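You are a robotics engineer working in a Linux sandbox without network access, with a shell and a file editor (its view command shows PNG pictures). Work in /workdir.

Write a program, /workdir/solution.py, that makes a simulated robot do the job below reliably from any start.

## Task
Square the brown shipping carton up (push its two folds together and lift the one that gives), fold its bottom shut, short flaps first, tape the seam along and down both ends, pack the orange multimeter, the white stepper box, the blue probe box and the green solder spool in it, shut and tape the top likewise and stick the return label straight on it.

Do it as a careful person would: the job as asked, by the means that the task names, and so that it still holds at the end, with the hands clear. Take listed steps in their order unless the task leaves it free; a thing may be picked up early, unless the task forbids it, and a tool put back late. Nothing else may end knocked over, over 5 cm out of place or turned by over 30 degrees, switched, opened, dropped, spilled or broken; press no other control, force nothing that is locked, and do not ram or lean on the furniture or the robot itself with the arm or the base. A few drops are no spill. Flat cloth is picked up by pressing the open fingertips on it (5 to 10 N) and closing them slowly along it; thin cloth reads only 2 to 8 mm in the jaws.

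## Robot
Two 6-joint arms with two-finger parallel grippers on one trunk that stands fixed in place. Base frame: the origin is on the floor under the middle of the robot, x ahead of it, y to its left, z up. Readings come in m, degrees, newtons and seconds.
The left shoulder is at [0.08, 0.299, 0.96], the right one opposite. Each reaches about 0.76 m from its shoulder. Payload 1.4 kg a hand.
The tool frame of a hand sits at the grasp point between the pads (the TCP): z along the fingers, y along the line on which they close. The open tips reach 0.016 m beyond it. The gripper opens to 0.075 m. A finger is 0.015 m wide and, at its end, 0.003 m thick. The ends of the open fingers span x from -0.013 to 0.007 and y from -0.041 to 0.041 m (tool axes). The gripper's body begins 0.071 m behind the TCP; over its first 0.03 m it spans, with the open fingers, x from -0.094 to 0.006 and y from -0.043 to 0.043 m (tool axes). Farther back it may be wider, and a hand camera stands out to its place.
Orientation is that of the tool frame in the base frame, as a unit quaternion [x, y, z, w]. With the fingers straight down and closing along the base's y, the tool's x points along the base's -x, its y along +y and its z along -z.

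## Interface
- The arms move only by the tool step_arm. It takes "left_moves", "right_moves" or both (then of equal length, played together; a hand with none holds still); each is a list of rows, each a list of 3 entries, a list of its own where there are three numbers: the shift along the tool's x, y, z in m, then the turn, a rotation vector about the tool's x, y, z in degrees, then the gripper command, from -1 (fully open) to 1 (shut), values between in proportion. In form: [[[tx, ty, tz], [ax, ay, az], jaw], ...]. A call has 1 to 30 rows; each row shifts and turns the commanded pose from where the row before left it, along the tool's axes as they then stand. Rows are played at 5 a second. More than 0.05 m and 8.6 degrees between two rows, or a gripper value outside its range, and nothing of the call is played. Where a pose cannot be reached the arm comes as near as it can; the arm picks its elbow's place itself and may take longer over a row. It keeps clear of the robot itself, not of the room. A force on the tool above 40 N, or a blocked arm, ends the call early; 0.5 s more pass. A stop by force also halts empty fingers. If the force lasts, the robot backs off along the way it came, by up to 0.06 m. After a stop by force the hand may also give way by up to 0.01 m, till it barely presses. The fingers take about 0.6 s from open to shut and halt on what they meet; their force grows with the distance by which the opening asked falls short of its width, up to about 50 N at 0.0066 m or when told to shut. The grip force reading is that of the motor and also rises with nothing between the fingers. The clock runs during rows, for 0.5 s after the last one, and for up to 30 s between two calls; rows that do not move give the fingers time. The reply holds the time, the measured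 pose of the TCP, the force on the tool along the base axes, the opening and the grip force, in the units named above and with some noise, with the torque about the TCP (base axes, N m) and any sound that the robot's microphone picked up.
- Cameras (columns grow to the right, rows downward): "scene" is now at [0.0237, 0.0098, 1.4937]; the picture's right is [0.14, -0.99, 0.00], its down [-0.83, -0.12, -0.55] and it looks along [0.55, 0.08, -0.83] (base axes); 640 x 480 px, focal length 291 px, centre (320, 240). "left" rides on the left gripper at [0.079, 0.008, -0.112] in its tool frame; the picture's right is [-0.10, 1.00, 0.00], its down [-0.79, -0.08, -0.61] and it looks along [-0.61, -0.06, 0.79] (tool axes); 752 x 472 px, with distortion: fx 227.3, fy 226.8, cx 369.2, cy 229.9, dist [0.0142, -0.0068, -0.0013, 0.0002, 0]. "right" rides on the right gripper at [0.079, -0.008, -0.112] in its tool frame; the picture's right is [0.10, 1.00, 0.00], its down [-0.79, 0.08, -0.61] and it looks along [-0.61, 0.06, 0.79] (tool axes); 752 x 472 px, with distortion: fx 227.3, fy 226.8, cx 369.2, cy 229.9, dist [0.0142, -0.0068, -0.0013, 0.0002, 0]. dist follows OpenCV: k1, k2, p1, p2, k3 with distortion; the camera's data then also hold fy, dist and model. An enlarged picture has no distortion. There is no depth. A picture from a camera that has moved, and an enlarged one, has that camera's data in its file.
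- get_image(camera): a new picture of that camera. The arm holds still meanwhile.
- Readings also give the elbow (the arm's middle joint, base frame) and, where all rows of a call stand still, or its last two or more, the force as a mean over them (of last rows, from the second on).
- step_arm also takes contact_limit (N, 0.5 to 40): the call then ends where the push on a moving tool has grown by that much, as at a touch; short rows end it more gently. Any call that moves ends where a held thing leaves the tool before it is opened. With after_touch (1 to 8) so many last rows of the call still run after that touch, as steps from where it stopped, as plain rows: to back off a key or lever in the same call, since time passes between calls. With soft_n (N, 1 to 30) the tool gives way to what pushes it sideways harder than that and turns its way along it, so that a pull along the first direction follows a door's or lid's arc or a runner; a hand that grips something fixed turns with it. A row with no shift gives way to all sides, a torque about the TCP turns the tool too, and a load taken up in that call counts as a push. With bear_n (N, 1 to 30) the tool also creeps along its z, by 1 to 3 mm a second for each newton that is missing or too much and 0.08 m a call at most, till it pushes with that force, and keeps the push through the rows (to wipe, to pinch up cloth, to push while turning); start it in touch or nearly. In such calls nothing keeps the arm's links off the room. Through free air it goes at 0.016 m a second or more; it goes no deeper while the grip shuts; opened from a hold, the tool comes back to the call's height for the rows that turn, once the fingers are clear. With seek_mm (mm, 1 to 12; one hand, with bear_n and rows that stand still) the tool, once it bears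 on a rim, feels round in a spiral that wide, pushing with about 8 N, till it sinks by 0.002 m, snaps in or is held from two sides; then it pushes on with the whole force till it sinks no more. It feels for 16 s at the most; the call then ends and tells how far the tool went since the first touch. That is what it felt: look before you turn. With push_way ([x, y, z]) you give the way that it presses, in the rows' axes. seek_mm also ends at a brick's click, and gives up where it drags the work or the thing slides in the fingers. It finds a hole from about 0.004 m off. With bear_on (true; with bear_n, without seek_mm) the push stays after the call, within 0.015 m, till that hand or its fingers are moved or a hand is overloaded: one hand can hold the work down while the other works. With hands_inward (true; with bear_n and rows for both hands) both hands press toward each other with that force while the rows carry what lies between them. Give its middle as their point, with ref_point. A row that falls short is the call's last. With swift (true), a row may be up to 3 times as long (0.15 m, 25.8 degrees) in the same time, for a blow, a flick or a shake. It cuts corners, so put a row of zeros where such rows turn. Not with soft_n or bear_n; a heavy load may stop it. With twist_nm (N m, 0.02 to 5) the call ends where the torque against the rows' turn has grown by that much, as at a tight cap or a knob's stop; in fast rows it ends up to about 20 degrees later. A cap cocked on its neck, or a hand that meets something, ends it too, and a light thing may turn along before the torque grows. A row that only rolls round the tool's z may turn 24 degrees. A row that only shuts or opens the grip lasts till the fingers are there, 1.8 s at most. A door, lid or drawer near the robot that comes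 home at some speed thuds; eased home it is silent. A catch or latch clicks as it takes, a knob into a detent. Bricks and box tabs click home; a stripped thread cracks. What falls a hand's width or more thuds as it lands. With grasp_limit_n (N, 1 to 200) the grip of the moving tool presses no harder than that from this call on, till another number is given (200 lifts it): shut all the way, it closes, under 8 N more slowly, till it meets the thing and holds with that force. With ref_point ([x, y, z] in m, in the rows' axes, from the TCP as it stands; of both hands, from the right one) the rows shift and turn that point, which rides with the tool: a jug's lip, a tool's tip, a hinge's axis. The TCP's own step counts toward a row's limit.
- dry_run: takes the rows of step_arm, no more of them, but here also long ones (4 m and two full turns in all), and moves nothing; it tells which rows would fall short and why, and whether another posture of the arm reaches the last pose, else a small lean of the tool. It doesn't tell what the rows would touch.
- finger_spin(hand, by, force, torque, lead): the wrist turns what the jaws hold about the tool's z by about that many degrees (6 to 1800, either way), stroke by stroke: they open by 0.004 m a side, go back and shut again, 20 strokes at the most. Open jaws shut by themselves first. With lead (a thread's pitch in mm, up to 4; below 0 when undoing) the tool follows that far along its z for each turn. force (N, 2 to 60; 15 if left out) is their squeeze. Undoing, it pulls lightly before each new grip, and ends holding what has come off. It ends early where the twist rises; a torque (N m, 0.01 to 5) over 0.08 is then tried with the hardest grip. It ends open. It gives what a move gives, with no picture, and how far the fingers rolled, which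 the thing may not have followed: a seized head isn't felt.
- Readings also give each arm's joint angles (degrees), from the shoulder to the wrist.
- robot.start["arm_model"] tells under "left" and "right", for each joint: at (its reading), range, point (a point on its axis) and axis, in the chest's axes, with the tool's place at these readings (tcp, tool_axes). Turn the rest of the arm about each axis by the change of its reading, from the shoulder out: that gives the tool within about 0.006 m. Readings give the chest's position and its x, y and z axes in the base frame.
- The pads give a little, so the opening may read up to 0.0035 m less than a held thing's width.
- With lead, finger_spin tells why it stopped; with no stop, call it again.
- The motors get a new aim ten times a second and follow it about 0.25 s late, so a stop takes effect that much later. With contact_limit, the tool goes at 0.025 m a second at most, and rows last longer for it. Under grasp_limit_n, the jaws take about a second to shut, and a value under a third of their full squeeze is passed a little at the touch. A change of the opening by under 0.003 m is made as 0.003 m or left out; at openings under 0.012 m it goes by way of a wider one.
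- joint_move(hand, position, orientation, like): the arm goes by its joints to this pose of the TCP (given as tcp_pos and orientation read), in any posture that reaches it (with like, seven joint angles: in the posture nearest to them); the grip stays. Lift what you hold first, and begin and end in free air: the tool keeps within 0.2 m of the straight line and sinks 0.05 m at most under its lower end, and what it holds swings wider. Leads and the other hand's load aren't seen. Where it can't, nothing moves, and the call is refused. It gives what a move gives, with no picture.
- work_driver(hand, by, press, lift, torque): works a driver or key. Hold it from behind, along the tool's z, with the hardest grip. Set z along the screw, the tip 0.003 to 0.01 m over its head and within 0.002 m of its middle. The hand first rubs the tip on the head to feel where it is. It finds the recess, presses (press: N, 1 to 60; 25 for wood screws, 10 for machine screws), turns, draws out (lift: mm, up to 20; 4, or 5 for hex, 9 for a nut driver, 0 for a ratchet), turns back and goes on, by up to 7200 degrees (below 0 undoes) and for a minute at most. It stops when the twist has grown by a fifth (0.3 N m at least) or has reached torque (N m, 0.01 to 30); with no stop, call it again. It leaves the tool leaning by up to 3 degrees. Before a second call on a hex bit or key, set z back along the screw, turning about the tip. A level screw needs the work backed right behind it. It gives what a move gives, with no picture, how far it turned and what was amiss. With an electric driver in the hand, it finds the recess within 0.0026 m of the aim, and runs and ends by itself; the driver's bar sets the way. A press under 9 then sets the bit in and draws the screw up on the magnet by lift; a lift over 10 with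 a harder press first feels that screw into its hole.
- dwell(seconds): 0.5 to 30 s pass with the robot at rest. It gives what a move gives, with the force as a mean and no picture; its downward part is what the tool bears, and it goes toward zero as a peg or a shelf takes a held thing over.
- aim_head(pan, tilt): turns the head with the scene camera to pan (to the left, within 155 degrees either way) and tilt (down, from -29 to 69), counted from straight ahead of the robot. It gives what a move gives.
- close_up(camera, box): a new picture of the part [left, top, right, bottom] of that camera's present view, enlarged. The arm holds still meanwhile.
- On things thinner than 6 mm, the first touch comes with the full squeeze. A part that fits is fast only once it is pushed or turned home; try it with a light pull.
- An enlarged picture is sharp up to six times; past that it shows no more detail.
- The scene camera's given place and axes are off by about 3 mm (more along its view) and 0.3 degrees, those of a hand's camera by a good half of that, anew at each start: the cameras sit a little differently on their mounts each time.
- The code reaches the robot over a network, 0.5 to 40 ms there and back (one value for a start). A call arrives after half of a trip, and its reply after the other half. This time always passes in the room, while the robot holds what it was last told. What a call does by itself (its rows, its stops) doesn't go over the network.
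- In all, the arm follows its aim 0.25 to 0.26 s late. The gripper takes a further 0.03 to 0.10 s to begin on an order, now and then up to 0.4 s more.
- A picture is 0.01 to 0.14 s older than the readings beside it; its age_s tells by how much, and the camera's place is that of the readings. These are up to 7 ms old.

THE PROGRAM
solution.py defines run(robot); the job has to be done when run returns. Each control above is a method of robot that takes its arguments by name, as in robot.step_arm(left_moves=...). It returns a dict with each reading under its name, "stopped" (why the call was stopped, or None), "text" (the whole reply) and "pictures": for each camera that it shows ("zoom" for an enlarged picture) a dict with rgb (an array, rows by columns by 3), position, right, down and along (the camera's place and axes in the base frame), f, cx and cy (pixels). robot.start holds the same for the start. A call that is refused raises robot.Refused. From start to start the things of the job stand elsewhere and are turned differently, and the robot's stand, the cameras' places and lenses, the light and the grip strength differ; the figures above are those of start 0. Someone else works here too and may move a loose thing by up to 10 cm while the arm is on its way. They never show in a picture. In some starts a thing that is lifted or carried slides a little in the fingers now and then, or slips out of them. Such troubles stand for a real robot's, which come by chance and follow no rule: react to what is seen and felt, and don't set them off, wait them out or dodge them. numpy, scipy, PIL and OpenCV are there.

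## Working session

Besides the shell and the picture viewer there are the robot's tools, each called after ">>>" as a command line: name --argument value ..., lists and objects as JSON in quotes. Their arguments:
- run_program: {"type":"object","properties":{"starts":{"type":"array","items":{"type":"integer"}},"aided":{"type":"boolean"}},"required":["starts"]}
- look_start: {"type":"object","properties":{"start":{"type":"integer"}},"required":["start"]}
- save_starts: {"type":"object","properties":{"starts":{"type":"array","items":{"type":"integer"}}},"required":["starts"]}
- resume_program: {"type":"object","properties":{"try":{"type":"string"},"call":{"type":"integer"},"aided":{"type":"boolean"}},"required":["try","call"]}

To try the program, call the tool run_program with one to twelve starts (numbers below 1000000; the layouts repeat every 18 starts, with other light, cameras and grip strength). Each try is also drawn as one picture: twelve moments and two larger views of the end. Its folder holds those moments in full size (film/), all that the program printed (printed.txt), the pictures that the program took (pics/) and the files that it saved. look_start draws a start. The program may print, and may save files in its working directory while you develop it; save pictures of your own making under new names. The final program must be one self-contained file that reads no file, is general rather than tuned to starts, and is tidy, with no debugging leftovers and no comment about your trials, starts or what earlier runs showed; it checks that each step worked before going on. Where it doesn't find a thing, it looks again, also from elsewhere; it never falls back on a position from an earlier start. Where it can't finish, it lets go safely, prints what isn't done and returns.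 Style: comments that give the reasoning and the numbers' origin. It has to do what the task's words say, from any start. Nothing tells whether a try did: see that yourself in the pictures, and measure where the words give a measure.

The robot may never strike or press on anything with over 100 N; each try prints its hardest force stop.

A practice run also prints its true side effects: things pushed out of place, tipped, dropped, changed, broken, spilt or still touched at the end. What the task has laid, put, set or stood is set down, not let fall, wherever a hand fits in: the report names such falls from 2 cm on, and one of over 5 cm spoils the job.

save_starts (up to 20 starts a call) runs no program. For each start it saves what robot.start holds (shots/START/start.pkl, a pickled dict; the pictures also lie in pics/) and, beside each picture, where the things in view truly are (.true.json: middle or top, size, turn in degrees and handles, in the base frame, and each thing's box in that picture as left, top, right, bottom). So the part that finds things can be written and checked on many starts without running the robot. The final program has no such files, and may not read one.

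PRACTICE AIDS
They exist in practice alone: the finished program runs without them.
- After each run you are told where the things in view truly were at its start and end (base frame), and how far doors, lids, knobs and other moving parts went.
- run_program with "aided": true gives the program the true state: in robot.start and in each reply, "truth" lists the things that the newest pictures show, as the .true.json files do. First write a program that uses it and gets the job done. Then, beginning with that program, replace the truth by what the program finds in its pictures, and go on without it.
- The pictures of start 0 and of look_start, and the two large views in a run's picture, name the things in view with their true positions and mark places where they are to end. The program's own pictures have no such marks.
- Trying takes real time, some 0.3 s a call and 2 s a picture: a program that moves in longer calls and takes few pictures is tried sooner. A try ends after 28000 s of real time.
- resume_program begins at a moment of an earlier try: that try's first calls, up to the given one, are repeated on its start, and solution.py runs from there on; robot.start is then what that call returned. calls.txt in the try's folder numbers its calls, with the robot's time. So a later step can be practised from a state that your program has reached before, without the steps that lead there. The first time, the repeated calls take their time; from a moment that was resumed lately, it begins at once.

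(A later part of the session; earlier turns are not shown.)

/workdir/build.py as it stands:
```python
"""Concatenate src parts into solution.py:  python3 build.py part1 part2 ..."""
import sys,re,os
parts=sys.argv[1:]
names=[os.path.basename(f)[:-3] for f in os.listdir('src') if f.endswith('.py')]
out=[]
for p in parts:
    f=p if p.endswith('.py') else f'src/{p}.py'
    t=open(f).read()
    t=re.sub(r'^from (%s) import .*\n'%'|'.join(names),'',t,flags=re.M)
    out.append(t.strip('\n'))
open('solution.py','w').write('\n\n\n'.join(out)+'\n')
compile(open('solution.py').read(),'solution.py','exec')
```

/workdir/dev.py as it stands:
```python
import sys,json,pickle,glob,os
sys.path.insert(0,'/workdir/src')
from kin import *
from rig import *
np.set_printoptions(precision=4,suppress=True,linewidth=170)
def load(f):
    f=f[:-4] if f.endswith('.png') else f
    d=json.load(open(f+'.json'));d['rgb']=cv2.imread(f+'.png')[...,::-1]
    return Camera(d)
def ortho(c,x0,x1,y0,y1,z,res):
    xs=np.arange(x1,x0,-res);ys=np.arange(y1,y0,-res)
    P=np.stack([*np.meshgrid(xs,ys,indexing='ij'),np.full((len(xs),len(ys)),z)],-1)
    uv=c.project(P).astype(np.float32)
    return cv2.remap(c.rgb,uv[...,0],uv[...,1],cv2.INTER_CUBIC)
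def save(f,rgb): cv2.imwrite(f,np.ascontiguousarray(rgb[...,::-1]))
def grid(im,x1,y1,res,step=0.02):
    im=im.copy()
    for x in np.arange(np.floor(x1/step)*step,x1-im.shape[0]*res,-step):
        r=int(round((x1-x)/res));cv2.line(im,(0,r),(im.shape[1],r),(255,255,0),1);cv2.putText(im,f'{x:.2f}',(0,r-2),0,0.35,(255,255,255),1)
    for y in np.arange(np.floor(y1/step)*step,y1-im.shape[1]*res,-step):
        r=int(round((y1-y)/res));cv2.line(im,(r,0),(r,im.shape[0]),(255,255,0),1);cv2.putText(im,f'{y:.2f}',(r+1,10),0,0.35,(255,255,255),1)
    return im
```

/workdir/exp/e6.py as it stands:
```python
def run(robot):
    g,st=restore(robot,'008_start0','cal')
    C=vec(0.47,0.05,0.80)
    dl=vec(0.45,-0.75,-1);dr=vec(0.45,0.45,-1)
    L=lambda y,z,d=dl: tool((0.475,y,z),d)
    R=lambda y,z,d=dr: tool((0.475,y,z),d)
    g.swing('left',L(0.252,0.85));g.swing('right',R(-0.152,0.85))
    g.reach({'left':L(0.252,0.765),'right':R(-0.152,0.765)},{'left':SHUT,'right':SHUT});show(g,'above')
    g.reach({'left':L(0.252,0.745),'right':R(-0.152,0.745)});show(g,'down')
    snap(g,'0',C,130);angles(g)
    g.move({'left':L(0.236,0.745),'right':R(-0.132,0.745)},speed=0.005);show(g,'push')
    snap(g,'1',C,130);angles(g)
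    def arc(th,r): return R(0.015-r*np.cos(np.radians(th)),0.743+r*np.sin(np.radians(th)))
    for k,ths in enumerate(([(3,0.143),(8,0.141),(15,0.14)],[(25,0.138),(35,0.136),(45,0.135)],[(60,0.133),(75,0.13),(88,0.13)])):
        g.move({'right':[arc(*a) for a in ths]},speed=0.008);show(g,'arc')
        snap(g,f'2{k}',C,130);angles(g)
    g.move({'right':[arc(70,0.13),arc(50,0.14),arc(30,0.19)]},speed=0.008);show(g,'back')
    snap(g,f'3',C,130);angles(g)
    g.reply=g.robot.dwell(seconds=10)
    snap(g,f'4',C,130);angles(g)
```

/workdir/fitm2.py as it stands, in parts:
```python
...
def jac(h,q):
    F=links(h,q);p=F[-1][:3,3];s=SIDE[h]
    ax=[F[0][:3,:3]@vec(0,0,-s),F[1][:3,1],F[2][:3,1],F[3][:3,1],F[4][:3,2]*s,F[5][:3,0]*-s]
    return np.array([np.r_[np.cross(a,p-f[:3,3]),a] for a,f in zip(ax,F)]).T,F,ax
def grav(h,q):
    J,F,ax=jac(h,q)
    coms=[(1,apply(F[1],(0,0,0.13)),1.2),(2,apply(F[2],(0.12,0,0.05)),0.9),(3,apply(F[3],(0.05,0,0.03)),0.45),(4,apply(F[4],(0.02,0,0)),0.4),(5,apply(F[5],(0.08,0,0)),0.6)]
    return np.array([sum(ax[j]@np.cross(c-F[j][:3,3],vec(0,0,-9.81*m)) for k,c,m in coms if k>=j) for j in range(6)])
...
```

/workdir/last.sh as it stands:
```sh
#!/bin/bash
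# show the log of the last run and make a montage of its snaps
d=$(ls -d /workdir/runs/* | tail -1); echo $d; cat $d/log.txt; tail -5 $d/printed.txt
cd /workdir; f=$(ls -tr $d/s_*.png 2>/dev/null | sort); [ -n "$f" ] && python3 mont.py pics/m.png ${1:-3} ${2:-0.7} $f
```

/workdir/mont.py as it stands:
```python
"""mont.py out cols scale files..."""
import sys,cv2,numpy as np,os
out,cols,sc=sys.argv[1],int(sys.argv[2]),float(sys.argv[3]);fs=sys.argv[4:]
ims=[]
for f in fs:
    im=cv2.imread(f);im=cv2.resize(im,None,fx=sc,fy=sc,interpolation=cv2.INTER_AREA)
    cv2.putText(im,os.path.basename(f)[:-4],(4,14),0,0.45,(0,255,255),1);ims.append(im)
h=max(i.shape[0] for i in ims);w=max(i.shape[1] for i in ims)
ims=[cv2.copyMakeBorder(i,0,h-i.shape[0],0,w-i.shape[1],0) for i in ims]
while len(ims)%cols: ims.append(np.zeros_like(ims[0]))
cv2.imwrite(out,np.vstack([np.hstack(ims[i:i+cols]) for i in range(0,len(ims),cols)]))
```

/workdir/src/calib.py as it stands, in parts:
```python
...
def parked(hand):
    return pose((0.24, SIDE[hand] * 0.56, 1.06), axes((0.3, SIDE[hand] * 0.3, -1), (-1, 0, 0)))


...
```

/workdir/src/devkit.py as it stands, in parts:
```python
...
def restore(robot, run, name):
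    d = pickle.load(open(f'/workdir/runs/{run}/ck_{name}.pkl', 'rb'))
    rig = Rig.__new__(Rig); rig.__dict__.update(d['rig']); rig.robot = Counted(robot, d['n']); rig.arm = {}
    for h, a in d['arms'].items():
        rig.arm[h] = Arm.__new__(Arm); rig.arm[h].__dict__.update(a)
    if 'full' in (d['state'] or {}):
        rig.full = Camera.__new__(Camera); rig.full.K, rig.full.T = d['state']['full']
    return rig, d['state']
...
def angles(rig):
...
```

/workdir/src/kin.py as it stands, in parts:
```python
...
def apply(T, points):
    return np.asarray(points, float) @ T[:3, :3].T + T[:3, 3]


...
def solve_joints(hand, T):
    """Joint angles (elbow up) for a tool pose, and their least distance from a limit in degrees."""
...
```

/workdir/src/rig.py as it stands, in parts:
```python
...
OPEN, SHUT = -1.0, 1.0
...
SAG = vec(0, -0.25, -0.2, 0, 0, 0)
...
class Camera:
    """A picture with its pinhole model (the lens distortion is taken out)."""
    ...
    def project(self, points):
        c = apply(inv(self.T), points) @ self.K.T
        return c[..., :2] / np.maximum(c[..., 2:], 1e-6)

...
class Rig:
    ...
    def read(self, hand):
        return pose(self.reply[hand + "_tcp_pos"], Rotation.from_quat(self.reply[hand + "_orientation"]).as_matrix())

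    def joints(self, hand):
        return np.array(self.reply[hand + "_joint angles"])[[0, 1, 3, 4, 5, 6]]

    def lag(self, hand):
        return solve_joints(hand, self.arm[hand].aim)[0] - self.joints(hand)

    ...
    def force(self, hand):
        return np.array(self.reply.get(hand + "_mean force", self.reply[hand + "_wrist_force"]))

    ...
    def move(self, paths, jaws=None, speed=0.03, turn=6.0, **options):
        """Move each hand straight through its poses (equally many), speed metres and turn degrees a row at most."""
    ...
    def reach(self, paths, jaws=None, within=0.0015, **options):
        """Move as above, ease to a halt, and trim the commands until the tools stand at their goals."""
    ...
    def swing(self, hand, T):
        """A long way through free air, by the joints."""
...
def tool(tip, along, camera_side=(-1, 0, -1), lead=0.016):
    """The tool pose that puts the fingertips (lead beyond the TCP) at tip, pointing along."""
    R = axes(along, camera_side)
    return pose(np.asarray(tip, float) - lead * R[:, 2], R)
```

>>> resume_program --try "008_start0" --call 69 --aided true

```text
start 0: the program ran to its end; ended at 90 s after 22 calls; force stops 0; side effects: pc carton left is still touched; picture: runs/010_start0/film.png
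truly, at the start (base frame, m): brown shipping carton middle [0.487, 0.125, 0.742], turned -90.0 degrees; orange multimeter middle [0.372, 0.333, 0.755], turned 164.0 degrees; brown shipping carton inside top [0.447, 0.125, 0.818], turned -90.0 degrees; white stepper box middle [0.362, 0.445, 0.759], turned -40.0 degrees; blue probe box middle [0.495, 0.316, 0.752], turned -167.0 degrees; green solder spool middle [0.492, -0.36, 0.754], turned -75.0 degrees; return label middle [0.597, 0.36, 0.815], turned -90.0 degrees; brown shipping carton back bottom flap middle [0.403, -0.025, 0.751], turned to 0.0 degrees (shut 90.0, open 0.0); brown shipping carton left bottom flap middle [0.407, 0.16, 0.748], turned to 0.0 degrees (shut 90.0, open 0.0); brown shipping carton front bottom flap middle [0.403, 0.125, 0.742], turned to 0.0 degrees (shut 90.0, open 0.0); brown shipping carton back wall middle [0.487, -0.025, 0.751], turned to 178.0 degrees (shut 90.0, open 0.0); brown shipping carton left wall middle [0.487, 0.16, 0.748], turned to 2.0 degrees (shut 90.0, open 0.0); brown shipping carton left top flap middle [0.567, 0.16, 0.748], turned to 0.0 degrees (shut 90.0, open 0.0); brown shipping carton back top flap middle [0.571, -0.025, 0.751], turned to 0.0 degrees (shut 90.0, open 0.0); white sleeve middle [0.399, 0.586, 0.762], turned 90.0 degrees; label feeder middle [0.623, 0.36, 0.777], turned -90.0 degrees
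truly, at the end (base frame, m): brown shipping carton middle [0.487, 0.126, 0.742], turned -90.0 degrees; orange multimeter middle [0.372, 0.333, 0.755], turned 164.0 degrees; brown shipping carton inside top [0.447, 0.126, 0.818], turned -90.0 degrees; white stepper box middle [0.362, 0.445, 0.759], turned -40.0 degrees; blue probe box middle [0.495, 0.316, 0.752], turned -167.0 degrees; green solder spool middle [0.492, -0.36, 0.754], turned -75.0 degrees; return label middle [0.597, 0.36, 0.815], turned -90.0 degrees; brown shipping carton left wall middle [0.487, 0.161, 0.748], turned to 2.0 degrees (shut 90.0, open 0.0); brown shipping carton left bottom flap middle [0.407, 0.161, 0.748], turned to 0.0 degrees (shut 90.0, open 0.0); brown shipping carton left top flap middle [0.567, 0.161, 0.748], turned to 0.0 degrees (shut 90.0, open 0.0); brown shipping carton front bottom flap middle [0.403, 0.125, 0.742], turned to 0.0 degrees (shut 90.0, open 0.0); blue tape gun middle [0.511, -0.261, 0.769], turned 10.0 degrees; brown shipping carton right wall middle [0.487, -0.06, 0.744], turned to 2.0 degrees (shut 90.0, open 0.0); brown shipping carton front top flap middle [0.571, 0.126, 0.742], turned to 0.0 degrees (shut 90.0, open 0.0); brown shipping carton right bottom flap middle [0.408, -0.06, 0.744], turned to -0.0 degrees (shut 90.0, open 0.0); brown shipping carton back wall middle [0.487, -0.024, 0.751], turned to 178.0 degrees (shut 90.0, open 0.0)
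truly, parts that move: brown shipping carton back bottom flap turns from 90 (shut) to 0 (open) degrees: 0 at the start, 0 to 0 on the way, 0 at the end; brown shipping carton left bottom flap turns from 90 (shut) to 0 (open) degrees: 0 at the start, 0 to 0 on the way, 0 at the end; brown shipping carton front bottom flap turns from 90 (shut) to 0 (open) degrees: 0 at the start, 0 to 0 on the way, 0 at the end; brown shipping carton back wall turns from 90 (shut) to 0 (open) degrees: 178 at the start, 178 to 178 on the way, 178 at the end; brown shipping carton left wall turns from 90 (shut) to 0 (open) degrees: 2 at the start, 2 to 2 on the way, 2 at the end; brown shipping carton left top flap turns from 90 (shut) to 0 (open) degrees: 0 at the start, 0 to 0 on the way, 0 at the end; brown shipping carton back top flap turns from 90 (shut) to 0 (open) degrees: 0 at the start, 0 to 0 on the way, 0 at the end; brown shipping carton front top flap turns from 90 (shut) to 0 (open) degrees: 0 at the start, 0 to 0 on the way, 0 at the end
```

```bash
/workdir/last.sh
```

```text
/workdir/runs/010_start0
above [74] l: p[0.4699 0.2614 0.776 ] miss[ 0.3  0.4 -1.1] F[ 2.64  0.82 -3.38] w0.0 r: p[ 0.4685 -0.1592  0.7782] miss[-0.4 -1.1 -0.3] F[0.86 0.77 3.6 ] w0.0
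down [78] l: p[0.469  0.2612 0.7571] miss[-0.5  0.2  0.1] F[ 5.03  1.6  -2.89] w0.0 r: p[ 0.4679 -0.1569  0.7577] miss[-1.   1.2 -0.8] F[-7.71 -1.94  2.34] w0.0
   truth carton[0.487, 0.125, 0.742] yaw-90.0 tilt0 LW=2 LBF=0 LTF=0 FBF=0 FTF=0 BWk=178 BBFk=0 BTFk=0 gun[0.511, -0.261, 0.769] yaw10.0 tilt0 
push [80] l: p[0.4689 0.2451 0.7551] miss[-0.6  0.  -2. ] F[ 7.9  1.6 -4. ] w0.0 r: p[ 0.4666 -0.1395  0.7576] miss[-2.3 -1.4 -0.9] F[-6.6 -3.   3.2] w0.0
   truth carton[0.487, 0.125, 0.742] yaw-90.0 tilt0 LW=2 LBF=0 LTF=0 FBF=0 FTF=0 BWk=178 BBFk=0 BTFk=0 gun[0.511, -0.261, 0.769] yaw10.0 tilt0 
arc [82] l: p[0.4696 0.2456 0.7549] miss[ 0.   0.6 -2.2] F[ 6.1  2.9 -3.7] w0.0 r: p[ 0.4706 -0.126   0.7919] miss[ 1.7  0.3 -0.9] F[ 0.6 -1.3 -3.9] w0.0
   truth carton[0.487, 0.126, 0.742] yaw-90.0 tilt0 LW=2 LBF=0 LTF=0 FBF=0 FTF=0 BWk=178 BBFk=0 BTFk=0 gun[0.511, -0.261, 0.769] yaw10.0 tilt0 
arc [84] l: p[0.4694 0.2456 0.7551] miss[-0.2  0.6 -2. ] F[ 7.1  2.7 -4.5] w0.0 r: p[ 0.47   -0.0864  0.8507] miss[ 1.1  0.1 -1.3] F[ 0.  -1.9 -4.7] w0.0
   truth carton[0.487, 0.126, 0.742] yaw-90.0 tilt0 LW=2 LBF=0 LTF=0 FBF=0 FTF=0 BWk=178 BBFk=0 BTFk=0 
arc [86] l: p[0.4695 0.2457 0.7551] miss[-0.1  0.7 -2. ] F[ 5.9  2.5 -3.3] w0.0 r: p[0.4692 0.0049 0.8881] miss[0.3 0.5 1.7] F[-9.  -6.7 -0.5] w0.0
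   truth carton[0.487, 0.126, 0.742] yaw-90.0 tilt0 LW=2 LBF=0 LTF=0 FBF=0 FTF=0 BWk=178 BBFk=0 BTFk=0 
back [88] l: p[0.4692 0.2457 0.7553] miss[-0.4  0.6 -1.8] F[ 6.5  1.6 -3.6] w0.0 r: p[ 0.4692 -0.1551  0.8501] miss[ 0.2  0.5 -1.4] F[ 9.4  3.5 -0.5] w0.0
   truth carton[0.487, 0.126, 0.742] yaw-90.0 tilt0 LW=2 LBF=0 LTF=0 FBF=0 FTF=0 BWk=178 BBFk=0 gun[0.511, -0.261, 0.769] yaw10.0 tilt0 
   truth carton[0.487, 0.126, 0.742] yaw-90.0 tilt0 LW=2 LBF=0 LTF=0 FBF=0 FTF=0 BWk=178 BBFk=0 gun[0.511, -0.261, 0.769] yaw10.0 tilt0 
```

View /workdir/pics/m.png

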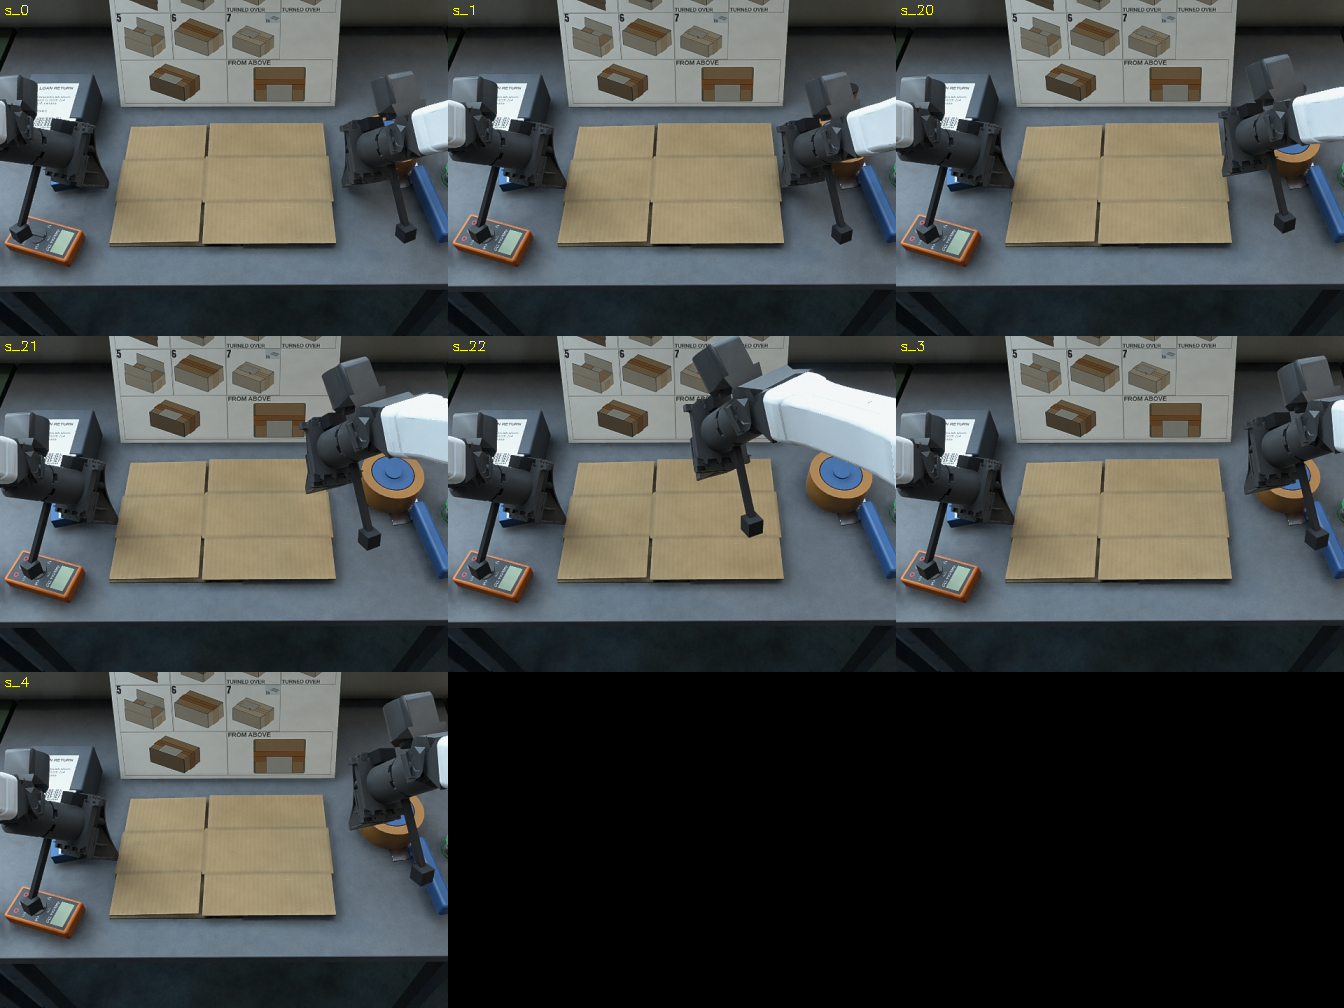

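```bash
cd /workdir; cat >> dev.py <<'E'
def snap(f):
    f=f[:-4] if f.endswith('.png') else f
    d=json.load(open(f+'.json'));c=Camera.__new__(Camera);c.K=np.array(d['K']);c.T=np.array(d['T']);c.rgb=np.ascontiguousarray(cv2.imread(f+'.png')[...,::-1]);return c
def up(c,s):
    c2=Camera.__new__(Camera);c2.T=c.T;c2.K=c.K.copy();c2.K[:2]*=s;c2.K[:2,2]+=(s-1)/2;c2.rgb=cv2.resize(c.rgb,None,fx=s,fy=s,interpolation=cv2.INTER_CUBIC);return c2
def poly(c,P,col=(255,0,0),closed=True):
    cv2.polylines(c.rgb,[(c.project(P)*16).astype(np.int32)],closed,col,1,cv2.LINE_AA,4)
def dot(c,P,col=(0,255,0)):
    for p in np.reshape(P,(-1,3)): cv2.circle(c.rgb,tuple((c.project(p)*16).astype(int)),32,col,-1,cv2.LINE_AA,4)
E
python3 -c "
from dev import *
c=up(snap('runs/010_start0/s_1'),2)
poly(c,[(0.365,-0.135,0.751),(0.609,-0.135,0.751),(0.609,0.085,0.753),(0.365,0.085,0.753)])
poly(c,[(0.369,0.235,0.747),(0.605,0.235,0.747),(0.605,0.085,0.751),(0.369,0.085,0.751)])
dot(c,[(0.4745,0.236,0.743),(0.473,-0.1334,0.744)])
save('pics/m.png',c.rgb[300:760])
"
```

```text
(no output)
```

View /workdir/pics/m.png

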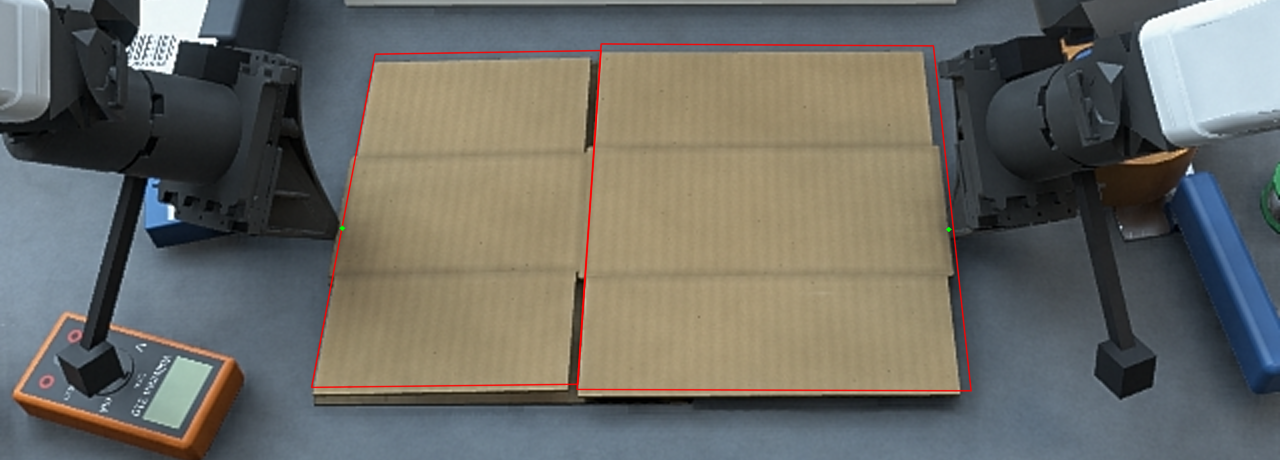

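```bash
cd /workdir; python3 - <<'E'
s=open('exp/e6.py').read()
s=s.replace("L(0.236,0.745),'right':R(-0.132,0.745)","L(0.233,0.745),'right':R(-0.120,0.745)").replace("0.015-r*","0.017-r*").replace("(3,0.143),(8,0.141),(15,0.14)","(3,0.137),(8,0.136),(15,0.135)").replace("(25,0.138),(35,0.136),(45,0.135)","(25,0.134),(35,0.133),(45,0.132)")
s=s.replace("    snap(g,'0',C,130);angles(g)\n","")
open('exp/e6.py','w').write(s)
E
python3 build.py kin rig calib devkit exp/e6.py
```

```text
(no output)
```

>>> resume_program --try "008_start0" --call 69 --aided true

```text
start 0: the program ran to its end; ended at 89 s after 20 calls; force stops 0; side effects: none; picture: runs/011_start0/film.png
truly, at the start (base frame, m): brown shipping carton middle [0.487, 0.125, 0.742], turned -90.0 degrees; orange multimeter middle [0.372, 0.333, 0.755], turned 164.0 degrees; brown shipping carton inside top [0.447, 0.125, 0.818], turned -90.0 degrees; white stepper box middle [0.362, 0.445, 0.759], turned -40.0 degrees; blue probe box middle [0.495, 0.316, 0.752], turned -167.0 degrees; green solder spool middle [0.492, -0.36, 0.754], turned -75.0 degrees; return label middle [0.597, 0.36, 0.815], turned -90.0 degrees; brown shipping carton back bottom flap middle [0.403, -0.025, 0.751], turned to 0.0 degrees (shut 90.0, open 0.0); brown shipping carton left bottom flap middle [0.407, 0.16, 0.748], turned to 0.0 degrees (shut 90.0, open 0.0); brown shipping carton front bottom flap middle [0.403, 0.125, 0.742], turned to 0.0 degrees (shut 90.0, open 0.0); brown shipping carton back wall middle [0.487, -0.025, 0.751], turned to 178.0 degrees (shut 90.0, open 0.0); brown shipping carton left wall middle [0.487, 0.16, 0.748], turned to 2.0 degrees (shut 90.0, open 0.0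); brown shipping carton left top flap middle [0.567, 0.16, 0.748], turned to 0.0 degrees (shut 90.0, open 0.0); brown shipping carton back top flap middle [0.571, -0.025, 0.751], turned to 0.0 degrees (shut 90.0, open 0.0); white sleeve middle [0.399, 0.586, 0.762], turned 90.0 degrees; label feeder middle [0.623, 0.36, 0.777], turned -90.0 degrees
truly, at the end (base frame, m): brown shipping carton middle [0.487, 0.139, 0.742], turned -91.0 degrees; orange multimeter middle [0.372, 0.333, 0.755], turned 164.0 degrees; brown shipping carton inside top [0.448, 0.139, 0.818], turned -91.0 degrees; white stepper box middle [0.362, 0.445, 0.759], turned -40.0 degrees; blue probe box middle [0.501, 0.326, 0.752], turned -161.0 degrees; green solder spool middle [0.492, -0.36, 0.754], turned -75.0 degrees; return label middle [0.597, 0.36, 0.815], turned -90.0 degrees; brown shipping carton left wall middle [0.488, 0.174, 0.748], turned to 2.0 degrees (shut 90.0, open 0.0); brown shipping carton left bottom flap middle [0.408, 0.175, 0.748], turned to 0.1 degrees (shut 90.0, open 0.0); brown shipping carton left top flap middle [0.568, 0.173, 0.748], turned to 0.1 degrees (shut 90.0, open 0.0); brown shipping carton front bottom flap middle [0.404, 0.14, 0.742], turned to 0.3 degrees (shut 90.0, open 0.0); brown shipping carton front top flap middle [0.571, 0.138, 0.742], turned to 0.3 degrees (shut 90.0, open 0.0); blue tape gun middle [0.511, -0.261, 0.769], turned 10.0 degrees; brown shipping carton right wall middle [0.485, -0.046, 0.744], turned to 2.0 degrees (shut 90.0, open 0.0); brown shipping carton right bottom flap middle [0.406, -0.045, 0.744], turned to -0.0 degrees (shut 90.0, open 0.0); brown shipping carton back wall middle [0.486, -0.011, 0.751], turned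 to 178.0 degrees (shut 90.0, open 0.0)
truly, parts that move: brown shipping carton back bottom flap turns from 90 (shut) to 0 (open) degrees: 0 at the start, 0 to 0.3 on the way, 0.3 at the end; brown shipping carton left bottom flap turns from 90 (shut) to 0 (open) degrees: 0 at the start, 0 to 0.1 on the way, 0.1 at the end; brown shipping carton front bottom flap turns from 90 (shut) to 0 (open) degrees: 0 at the start, 0 to 0.3 on the way, 0.3 at the end; brown shipping carton back wall turns from 90 (shut) to 0 (open) degrees: 178 at the start, 178 to 178 on the way, 178 at the end; brown shipping carton left wall turns from 90 (shut) to 0 (open) degrees: 2 at the start, 2 to 2 on the way, 2 at the end; brown shipping carton left top flap turns from 90 (shut) to 0 (open) degrees: 0 at the start, 0 to 0.1 on the way, 0.1 at the end; brown shipping carton back top flap turns from 90 (shut) to 0 (open) degrees: 0 at the start, 0 to 0 on the way, 0 at the end; brown shipping carton front top flap turns from 90 (shut) to 0 (open) degrees: 0 at the start, 0 to 0.3 on the way, 0.3 at the end
```

```bash
/workdir/last.sh
```

```text
/workdir/runs/011_start0
above [74] l: p[0.4699 0.2613 0.776 ] miss[ 0.3  0.3 -1. ] F[ 2.59  0.74 -3.41] w0.0 r: p[ 0.4685 -0.1592  0.7782] miss[-0.4 -1.1 -0.3] F[0.85 0.76 3.6 ] w0.0
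down [77] l: p[0.4695 0.2616 0.7578] miss[-0.1  0.5  0.7] F[-1.03 -0.05 -4.19] w0.0 r: p[ 0.4688 -0.1587  0.7579] miss[-0.1 -0.6 -0.6] F[-7.46 -2.26  2.38] w0.0
push [78] l: p[0.4703 0.2489 0.7538] miss[ 0.8  6.8 -3.2] F[ 7.   4.3 -2.7] w0.0 r: p[ 0.4721 -0.1348  0.7564] miss[ 3.1 -8.7 -2.1] F[-6.9 -5.4  4.1] w0.0
   truth carton[0.486, 0.129, 0.742] yaw-89.0 tilt0 LW=2 LBF=0 LTF=0 FBF=0 FTF=0 BWk=178 BBFk=0 BTFk=0 gun[0.511, -0.261, 0.769] yaw10.0 tilt0 
arc [80] l: p[0.4714 0.2495 0.7526] miss[ 1.8  7.5 -4.5] F[ 6.9  3.5 -2.7] w0.0 r: p[ 0.4679 -0.1327  0.7834] miss[ -1.  -13.2  -8.1] F[ 0.3 -3.  -5.4] w0.0
   truth carton[0.484, 0.129, 0.749] yaw-90.0 tilt4 LW=2 LBF=0 LTF=0 FBF=0 FTF=0 BWk=178 BBFk=0 BTFk=0 gun[0.511, -0.261, 0.769] yaw10.0 tilt0 
arc [82] l: p[0.4757 0.256  0.7534] miss[ 6.1 13.9 -3.6] F[6.3 4.1 0.8] w0.0 r: p[ 0.4726 -0.1139  0.8387] miss[  3.7 -31.5 -11.2] F[-0.6 -7.5 -4.7] w0.0
   truth carton[0.486, 0.139, 0.766] yaw-89.0 tilt13 LW=2 LBF=0 LTF=0 FBF=0 FTF=0 BWk=178 BBFk=0 BTFk=0 RBF=-0 
arc [84] l: p[0.4842 0.2781 0.7539] miss[14.7 36.1 -3.2] F[2.8 8.8 0. ] w0.0 r: p[ 0.4848 -0.0708  0.8776] miss[ 15.9 -77.2  -8.8] F[ -8.6 -19.1   2.3] w0.0
   truth carton[0.493, 0.167, 0.778] yaw-87.0 tilt19 LW=2 LBF=0 LTF=0 FBF=0 FTF=0 BWk=178 BBFk=0 BTFk=0 RBF=-0 
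back [86] l: p[0.4812 0.2478 0.761 ] miss[11.7  5.8  3.9] F[ 3.   0.2 -1.8] w0.0 r: p[ 0.4678 -0.1544  0.8489] miss[-1.2 -0.8 -2.6] F[ 8.8  2.3 -0.7] w0.0
   truth carton[0.487, 0.139, 0.742] yaw-91.0 tilt0 LW=2 LBF=0 LTF=0 FBF=0 FTF=0 BWk=178 BBFk=0 gun[0.511, -0.261, 0.769] yaw10.0 tilt0 
   truth carton[0.487, 0.139, 0.742] yaw-91.0 tilt0 LW=2 LBF=0 LTF=0 FBF=0 FTF=0 BWk=178 BBFk=0 gun[0.511, -0.261, 0.769] yaw10.0 tilt0 
```

View /workdir/pics/m.png

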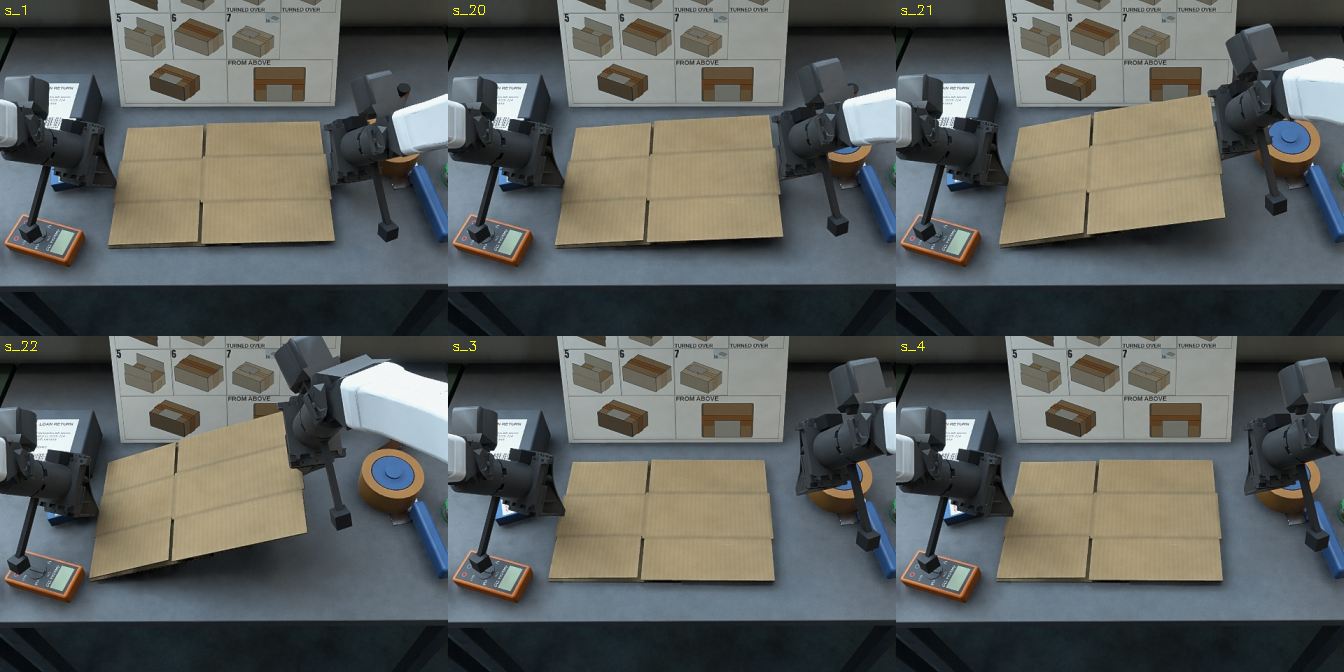

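```bash
cd /workdir; cat > exp/e7.py <<'E'
def run(robot):
    g,st=restore(robot,'008_start0','cal')
    rec=[]
    def note(h): rec.append(dict(h=h,q=g.joints(h),lag=g.lag(h),f=g.force(h),tq=np.array(g.reply[h+'_ft_torque'])))
    for h,p,d,cs in (('right',(0.32,-0.1),(0.1,0,-1),(-1,0,-1)),('right',(0.33,-0.05),(0.3,0.8,-1),(-1,0,-1)),('left',(0.32,0.1),(0.9,-0.5,-1),(-1,0,-1)),('left',(0.32,0.1),(0.5,-0.3,-1),(0,1,0))):
        T=lambda z,dx=0,dy=0: tool((p[0]+dx,p[1]+dy,z),d,cs)
        g.swing(h,T(0.85));g.reach({h:T(0.75)},{h:SHUT})
        for z,dx,dy in [(0.735,0,0),(0.725,0,0),(0.715,0,0),(0.71,0,0),(0.71,0.02,0),(0.71,-0.02,0),(0.71,0,0.025),(0.71,0,-0.025),(0.72,0,0)]:
            if not g.move({h:[T(z,dx,dy)]*6},speed=0.008): break
            note(h)
        g.move({h:T(0.85)});g.swing(h,parked(h))
    pickle.dump(rec,open('rec.pkl','wb'))
E
python3 build.py kin rig calib devkit exp/e7.py
```

```text
(no output)
```

>>> resume_program --try "008_start0" --call 69

```text
start 0: the program ran to its end; ended at 136 s after 50 calls; force stops 2, the hardest at 43 N; side effects: none; picture: runs/012_start0/film.png
truly, at the start (base frame, m): brown shipping carton middle [0.487, 0.125, 0.742], turned -90.0 degrees; orange multimeter middle [0.372, 0.333, 0.755], turned 164.0 degrees; brown shipping carton inside top [0.447, 0.125, 0.818], turned -90.0 degrees; white stepper box middle [0.362, 0.445, 0.759], turned -40.0 degrees; blue probe box middle [0.495, 0.316, 0.752], turned -167.0 degrees; green solder spool middle [0.492, -0.36, 0.754], turned -75.0 degrees; return label middle [0.597, 0.36, 0.815], turned -90.0 degrees; brown shipping carton back bottom flap middle [0.403, -0.025, 0.751], turned to 0.0 degrees (shut 90.0, open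 0.0); brown shipping carton left bottom flap middle [0.407, 0.16, 0.748], turned to 0.0 degrees (shut 90.0, open 0.0); brown shipping carton front bottom flap middle [0.403, 0.125, 0.742], turned to 0.0 degrees (shut 90.0, open 0.0); brown shipping carton back wall middle [0.487, -0.025, 0.751], turned to 178.0 degrees (shut 90.0, open 0.0); brown shipping carton left wall middle [0.487, 0.16, 0.748], turned to 2.0 degrees (shut 90.0, open 0.0); brown shipping carton left top flap middle [0.567, 0.16, 0.748], turned to 0.0 degrees (shut 90.0, open 0.0); brown shipping carton back top flap middle [0.571, -0.025, 0.751], turned to 0.0 degrees (shut 90.0, open 0.0); white sleeve middle [0.399, 0.586, 0.762], turned 90.0 degrees; label feeder middle [0.623, 0.36, 0.777], turned -90.0 degrees
truly, at the end (base frame, m): brown shipping carton middle [0.487, 0.125, 0.742], turned -90.0 degrees; orange multimeter middle [0.372, 0.333, 0.755], turned 164.0 degrees; brown shipping carton inside top [0.447, 0.125, 0.818], turned -90.0 degrees; white stepper box middle [0.362, 0.445, 0.759], turned -40.0 degrees; blue probe box middle [0.495, 0.316, 0.752], turned -167.0 degrees; green solder spool middle [0.492, -0.36, 0.754], turned -75.0 degrees; return label middle [0.597, 0.36, 0.815], turned -90.0 degrees; white sleeve middle [0.399, 0.586, 0.762], turned 90.0 degrees; white sleeve middle [0.399, 0.612, 0.762], turned 90.0 degrees; white sleeve middle [0.399, 0.638, 0.762], turned 90.0 degrees; white sleeve middle [0.399, 0.664, 0.762], turned 90.0 degrees; digit tube middle [0.457, -0.565, 0.778], turned -104.0 degrees; digit tube middle [0.457, -0.519, 0.778], turned -82.0 degrees; ball castor middle [0.444, 0.625, 0.765], turned -90.0 degrees; digit tube middle [0.457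, -0.611, 0.778], turned -65.0 degrees; red thumb nut middle [0.358, 0.734, 0.746], turned -90.0 degrees
truly, parts that move: brown shipping carton back bottom flap turns from 90 (shut) to 0 (open) degrees: 0 at the start, 0 to 0 on the way, 0 at the end; brown shipping carton left bottom flap turns from 90 (shut) to 0 (open) degrees: 0 at the start, 0 to 0 on the way, 0 at the end; brown shipping carton front bottom flap turns from 90 (shut) to 0 (open) degrees: 0 at the start, 0 to 0 on the way, 0 at the end; brown shipping carton back wall turns from 90 (shut) to 0 (open) degrees: 178 at the start, 178 to 178 on the way, 178 at the end; brown shipping carton left wall turns from 90 (shut) to 0 (open) degrees: 2 at the start, 2 to 2 on the way, 2 at the end; brown shipping carton left top flap turns from 90 (shut) to 0 (open) degrees: 0 at the start, 0 to 0 on the way, 0 at the end; brown shipping carton back top flap turns from 90 (shut) to 0 (open) degrees: 0 at the start, 0 to 0 on the way, 0 at the end; brown shipping carton front top flap turns from 90 (shut) to 0 (open) degrees: 0 at the start, 0 to 0 on the way, 0 at the end
```

```bash
cd /workdir; python3 -c "
from dev import *
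from fitm2 import jac
R=pickle.load(open(sorted(glob.glob('runs/*/rec.pkl'))[-1],'rb'))
tau=np.array([jac(d['h'],d['q'])[0].T@np.r_[d['f'],d['tq']] for d in R]);tf=np.array([jac(d['h'],d['q'])[0].T@np.r_[d['f'],0,0,0] for d in R]);lag=np.array([d['lag'] for d in R])
for j in range(6):
  for t in (tau,tf):
    A=np.c_[np.radians(lag[:,j]),np.ones(len(R))];c=np.linalg.lstsq(A,t[:,j],rcond=None)[0];print(j,c.round(2),(t[:,j]-A@c).std().round(2),t[:,j].std().round(2),end=' | ')
  print()
for d,t in list(zip(R,tau))[9:27:1]: print(d['lag'].round(1),t.round(2),d['f'].round(0),d['tq'])
"
```

```text
0 [-15.35  -0.29] 0.84 0.97 | 0 [-15.58  -0.29] 0.89 1.02 | 
1 [ 5.23 -4.79] 1.4 2.37 | 1 [ 5.45 -5.03] 1.46 2.47 | 
2 [-17.16  -0.05] 1.41 1.63 | 2 [-16.18  -0.25] 1.49 1.68 | 
3 [1.72 1.1 ] 0.94 1.15 | 3 [1.52 0.86] 1.03 1.18 | 
4 [-8.59 -0.42] 0.42 0.58 | 4 [-9.46 -0.45] 0.46 0.64 | 
5 [-4.83 -0.06] 0.21 0.26 | 5 [-3.6  -0.04] 0.18 0.21 | 
[-0.   2.7 -1.2 -2.1  1.1 -0.9] [ 0.04 -2.39  1.42  0.82 -1.04  0.34] [-7. -6. 13.] [-0.15  0.13 -0.05]
[ 1.   4.1 -1.4 -3.4  3.3 -1. ] [-1.43 -4.63  1.61  0.94 -1.28  0.38] [ -9. -13.  23.] [-0.29  0.15 -0.03]
[ 2.   5.5 -1.5 -4.5  5.6 -1.2] [-2.73 -6.64  1.8   0.98 -1.72  0.47] [-10. -19.  32.] [-0.29  0.17  0.01]
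[ -1.7  36.8   8.3 -42.6  -1.5  -1.5] [ 0.81 -0.77 -1.15 -0.47 -0.44  0.08] [-1. -2.  3.] [ 0.1   0.12 -0.06]
[ -1.5  40.7   6.4 -46.2  -1.5  -1.5] [ 0.63 -0.89 -1.17 -0.47 -0.36  0.1 ] [-1. -2.  3.] [ 0.08  0.16 -0.05]
[ -1.4  44.6   5.3 -49.7  -1.4  -1.4] [ 0.37 -1.03 -1.41 -0.57 -0.2   0.09] [-0. -1.  4.] [ 0.11  0.16 -0.01]
[ -1.4  46.6   5.  -51.4  -1.4  -1.4] [ 0.34 -1.1  -1.71 -0.73 -0.21  0.04] [ 1. -2.  4.] [ 0.1   0.15 -0.09]
[ -4.   46.3   1.2 -45.3  -3.6  -3.7] [ 0.64 -0.26  0.36  0.21 -0.35  0.09] [-3.  0.  2.] [-0.02  0.03  0.02]
[ -4.4  54.7   4.9 -57.5  -4.   -3.3] [-0.37 -0.18 -1.72 -0.9   0.08 -0.02] [ 6. -3. -1.] [ 0.01  0.11 -0.19]
[ -4.6  56.1   3.5 -58.6  -5.1  -4.3] [ 0.5  -0.35 -1.53 -0.81 -0.25  0.24] [ 2. -5. -0.] [0.03 0.   0.15]
[ -3.5  41.5   2.8 -44.4  -3.4  -2.7] [-0.71  0.4   1.93  1.02  0.35 -0.3 ] [-2.  6.  0.] [ 0.01  0.02 -0.14]
[ -3.9  45.7   6.7 -50.   -4.8  -3.7] [ 0.64 -0.07 -1.52 -0.95 -0.33  0.3 ] [ 3. -6. -2.] [-0.13 -0.13  0.13]
[-0.4  1.8  0.5 -2.2 -0.8 -0.8] [ 0.7  -2.73 -1.06 -0.36  0.18 -0.05] [-4.  0. 12.] [0.2  0.27 0.09]
[-0.8  4.2 -0.1 -3.5 -1.6 -0.9] [ 1.68 -5.66 -0.59 -0.12  0.58 -0.14] [-12.   3.  28.] [0.44 0.45 0.11]
```

```bash
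cd /workdir; python3 -c "
from dev import *
from fitm2 import jac
R=pickle.load(open(sorted(glob.glob('runs/*/rec.pkl'))[-1],'rb'))
print([d['q'].round() for d in R if abs(d['lag']).max()>20][:2])
R=[d for d in R if abs(d['lag']).max()<20]
tau=np.array([jac(d['h'],d['q'])[0].T@np.r_[d['f'],d['tq']] for d in R]);lag=np.array([d['lag'] for d in R])
for d,t in list(zip(R,tau)): print(d['lag'].round(1),t.round(2),d['f'].round(0),d['tq'])
"; cat runs/012*/log.txt
```

```text
[array([ 41., -10., 157., -18.,  99.,  30.]), array([ 41., -10., 157., -18.,  99.,  30.])]
[-0.5  1.9  1.1 -2.9 -0.6 -0.6] [ 0.33 -2.79 -1.73  0.05 -0.31  0.16] [0. 2. 9.] [-0.19  0.11 -0.09]
[-0.4  3.3  1.4 -4.6 -0.4 -0.5] [ 0.2  -4.08 -1.5   0.84 -0.32  0.08] [-2. -0. 15.] [-0.23  0.12 -0.09]
[-0.3  5.   1.5 -6.4 -0.3 -0.4] [ 0.06 -5.87 -1.8   1.45 -0.41  0.02] [-3. -2. 22.] [-0.24  0.17 -0.09]
[-0.2  5.8  1.5 -7.3 -0.  -0.2] [-0.03 -6.58 -1.44  1.99 -0.44 -0.01] [-5. -4. 26.] [-0.2   0.08 -0.12]
[-0.8  4.8 -0.1 -7.9  1.9 -0.7] [ 0.57 -4.59  0.61  2.83 -0.75 -0.06] [-8. -4. 21.] [-0.07  0.02 -0.09]
[ 1.   3.2  2.  -4.9 -1.   2. ] [-1.24 -5.77 -3.84 -0.3   0.44 -0.25] [ 4. -2. 18.] [-0.19  0.24  0.17]
[ 1.4  5.2 -0.  -7.9 -2.4  2.6] [-1.67 -5.24  0.16  2.79  0.74 -0.61] [ -4. -10.  23.] [-0.06  0.03  0.11]
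[-1.3  2.5  2.2 -5.4  4.  -1.5] [ 1.01 -5.24 -3.66 -0.36 -1.03  0.36] [ 1.  5. 16.] [-0.22  0.22 -0.06]
[ 0.6  2.5 -0.9 -2.4  1.3  1.5] [-0.24 -1.18  2.1   2.15 -0.01 -0.41] [-6. -6.  9.] [ 0.11 -0.03  0.15]
[-0.   2.7 -1.2 -2.1  1.1 -0.9] [ 0.04 -2.39  1.42  0.82 -1.04  0.34] [-7. -6. 13.] [-0.15  0.13 -0.05]
[ 1.   4.1 -1.4 -3.4  3.3 -1. ] [-1.43 -4.63  1.61  0.94 -1.28  0.38] [ -9. -13.  23.] [-0.29  0.15 -0.03]
[ 2.   5.5 -1.5 -4.5  5.6 -1.2] [-2.73 -6.64  1.8   0.98 -1.72  0.47] [-10. -19.  32.] [-0.29  0.17  0.01]
[-0.4  1.8  0.5 -2.2 -0.8 -0.8] [ 0.7  -2.73 -1.06 -0.36  0.18 -0.05] [-4.  0. 12.] [0.2  0.27 0.09]
[-0.8  4.2 -0.1 -3.5 -1.6 -0.9] [ 1.68 -5.66 -0.59 -0.12  0.58 -0.14] [-12.   3.  28.] [0.44 0.45 0.11]
  STOPPED call 91 step_arm stopped in row 2 (right hand): the force on the tool passed its limit at 42 N (the readings are from after the stop); the commanded pose is now the measured one
  NOTE call 95 left hand out of reach, approached as far as the arm can: row 1 (row 1: the arm would meet the robot's body; short by 0.008 m and 1.0 degrees)
  NOTE call 96 left hand out of reach, approached as far as the arm can: row 1 (row 1: the arm would meet the robot's body; short by 0.029 m and 3.0 degrees)
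  NOTE call 99 left hand out of reach, approached as far as the arm can: row 1 (row 1: the arm would meet the robot's body; short by 0.004 m and 0.0 degrees)
  NOTE call 100 left hand out of reach, approached as far as the arm can: row 1 (row 1: the arm would meet the robot's body; short by 0.006 m and 1.0 degrees)
  NOTE call 101 left hand out of reach, approached as far as the arm can: row 1 (row 1: the arm would meet the robot's body; short by 0.005 m and 1.0 degrees)
  NOTE call 102 left hand out of reach, approached as far as the arm can: row 1 (row 1: the arm would meet the robot's body; short by 0.004 m and 0.0 degrees)
  NOTE call 103 left hand out of reach, approached as far as the arm can: row 1 (row 1: the arm would meet the robot's body; short by 0.004 m and 1.0 degrees)
  STOPPED call 117 step_arm stopped in row 3 (left hand): the force on the tool passed its limit at 43 N (the readings are from after the stop); the commanded pose is now the measured one
```

```bash
cd /workdir; python3 -c "
from dev import *
from fitm2 import jac,grav
R=pickle.load(open(sorted(glob.glob('runs/*/rec.pkl'))[-1],'rb'))
R=[d for d in R if abs(d['lag']).max()<20]
for d in pickle.load(open('runs/007_start0/calib.pkl','rb'))['data']:
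    if d['h']=='right': R.append(dict(h=d['h'],q=d['q'],lag=solve_joints(d['h'],d['aim'])[0]-d['q'],f=d['f'],tq=np.array(d['tq'])))
R=[d for d in R if d['h']=='right']
Js=[jac(d['h'],d['q'])[0] for d in R];G=[grav(d['h'],d['q']) for d in R]
def res(x):
    o=[]
    for d,J,g in zip(R,Js,G):
        tau=-x[:6]*np.radians(d['lag'])+x[8]*g
        S=np.diag([1,1,1,x[6],x[6],x[6]]);A=J.T@S
        W=S@np.linalg.solve(A.T@A+x[7]**2*np.eye(6),A.T@tau)
        o.append(np.r_[W[:3]-d['f'],(W[3:]-d['tq'])*10])
    return np.ravel(o)
r=least_squares(res,[80,80,80,10,10,10,0.1,0.03,0],loss='soft_l1');print(r.x,res(r.x).reshape(-1,6).std(0))
"
```

```text
[77.2059 55.1252 70.6371 15.8281 31.6426 11.1395 -0.0001 -0.0002 -0.0772] [2.0008 2.4205 3.     1.2441 0.8974 0.7523]
```

```bash
cd /workdir; python3 -c "
from dev import *
from fitm2 import jac,grav
R=pickle.load(open(sorted(glob.glob('runs/*/rec.pkl'))[-1],'rb'))
R=[d for d in R if abs(d['lag']).max()<20]
for d in R:
    J,F,ax=jac(d['h'],d['q']);tip=apply(F[-1],(0,0,0.016));Jv=np.array([np.cross(a,tip-f[:3,3]) for a,f in zip(ax,F)]).T
    l=d['lag']-SAG
    f=np.linalg.solve(Jv.T[:3],80*np.radians(l[:3]))
    print(l.round(1),f.round(0),'tau456',(Jv.T@f)[3:].round(2),'kp',((Jv.T@f)[3:]/np.radians(l[3:])).round(0))
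"
```

```text
[-0.5  2.1  1.3 -2.9 -0.6 -0.6] [ 0. -2. -9.] tau456 [ 0.16  0.58 -0.12] kp [ -3. -56.  11.]
[-0.4  3.6  1.6 -4.6 -0.4 -0.5] [  2.  -1. -17.] tau456 [-0.56  0.67 -0.05] kp [  7. -94.   5.]
[-0.3  5.2  1.7 -6.4 -0.3 -0.4] [  4.   2. -27.] tau456 [-1.49  0.77  0.04] kp [  13. -139.   -5.]
[-0.2  6.   1.7 -7.3 -0.  -0.2] [  5.   3. -32.] tau456 [-1.97  0.8   0.09] kp [   15. -1966.   -21.]
[-0.8  5.1  0.1 -7.9  1.9 -0.7] [ 10.   3. -30.] tau456 [-3.48  1.28  0.13] kp [ 25.  39. -11.]
[ 1.   3.4  2.2 -4.9 -1.   2. ] [ -4.   3. -14.] tau456 [ 0.41 -0.6   0.09] kp [-5. 36.  3.]
[ 1.4  5.5  0.2 -7.9 -2.4  2.6] [  5.  12. -33.] tau456 [-3.72 -0.84  0.6 ] kp [27. 20. 13.]
[-1.3  2.7  2.4 -5.4  4.  -1.5] [-0. -7. -9.] tau456 [ 1.01  1.36 -0.36] kp [-11.  20.  14.]
[ 0.6  2.8 -0.7 -2.4  1.3  1.5] [  6.   8. -19.] tau456 [-2.65 -0.15  0.32] kp [63. -7. 12.]
[-0.   2.9 -1.  -2.1  1.1 -0.9] [ 10.   9. -20.] tau456 [-0.73  1.75 -0.36] kp [20. 93. 22.]
[ 1.   4.3 -1.2 -3.4  3.3 -1. ] [ 11.  15. -29.] tau456 [-0.79  2.05 -0.43] kp [13. 36. 26.]
[ 2.   5.8 -1.3 -4.5  5.6 -1.2] [ 13.  22. -37.] tau456 [-0.81  2.51 -0.52] kp [10. 26. 26.]
[-0.4  2.1  0.7 -2.2 -0.8 -0.8] [  4.  -1. -12.] tau456 [ 0.5  -0.33  0.1 ] kp [-13.  25.  -7.]
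[-0.8  4.5  0.1 -3.5 -1.6 -0.9] [ 13.  -7. -30.] tau456 [ 0.3  -1.02  0.17] kp [ -5.  37. -10.]
```

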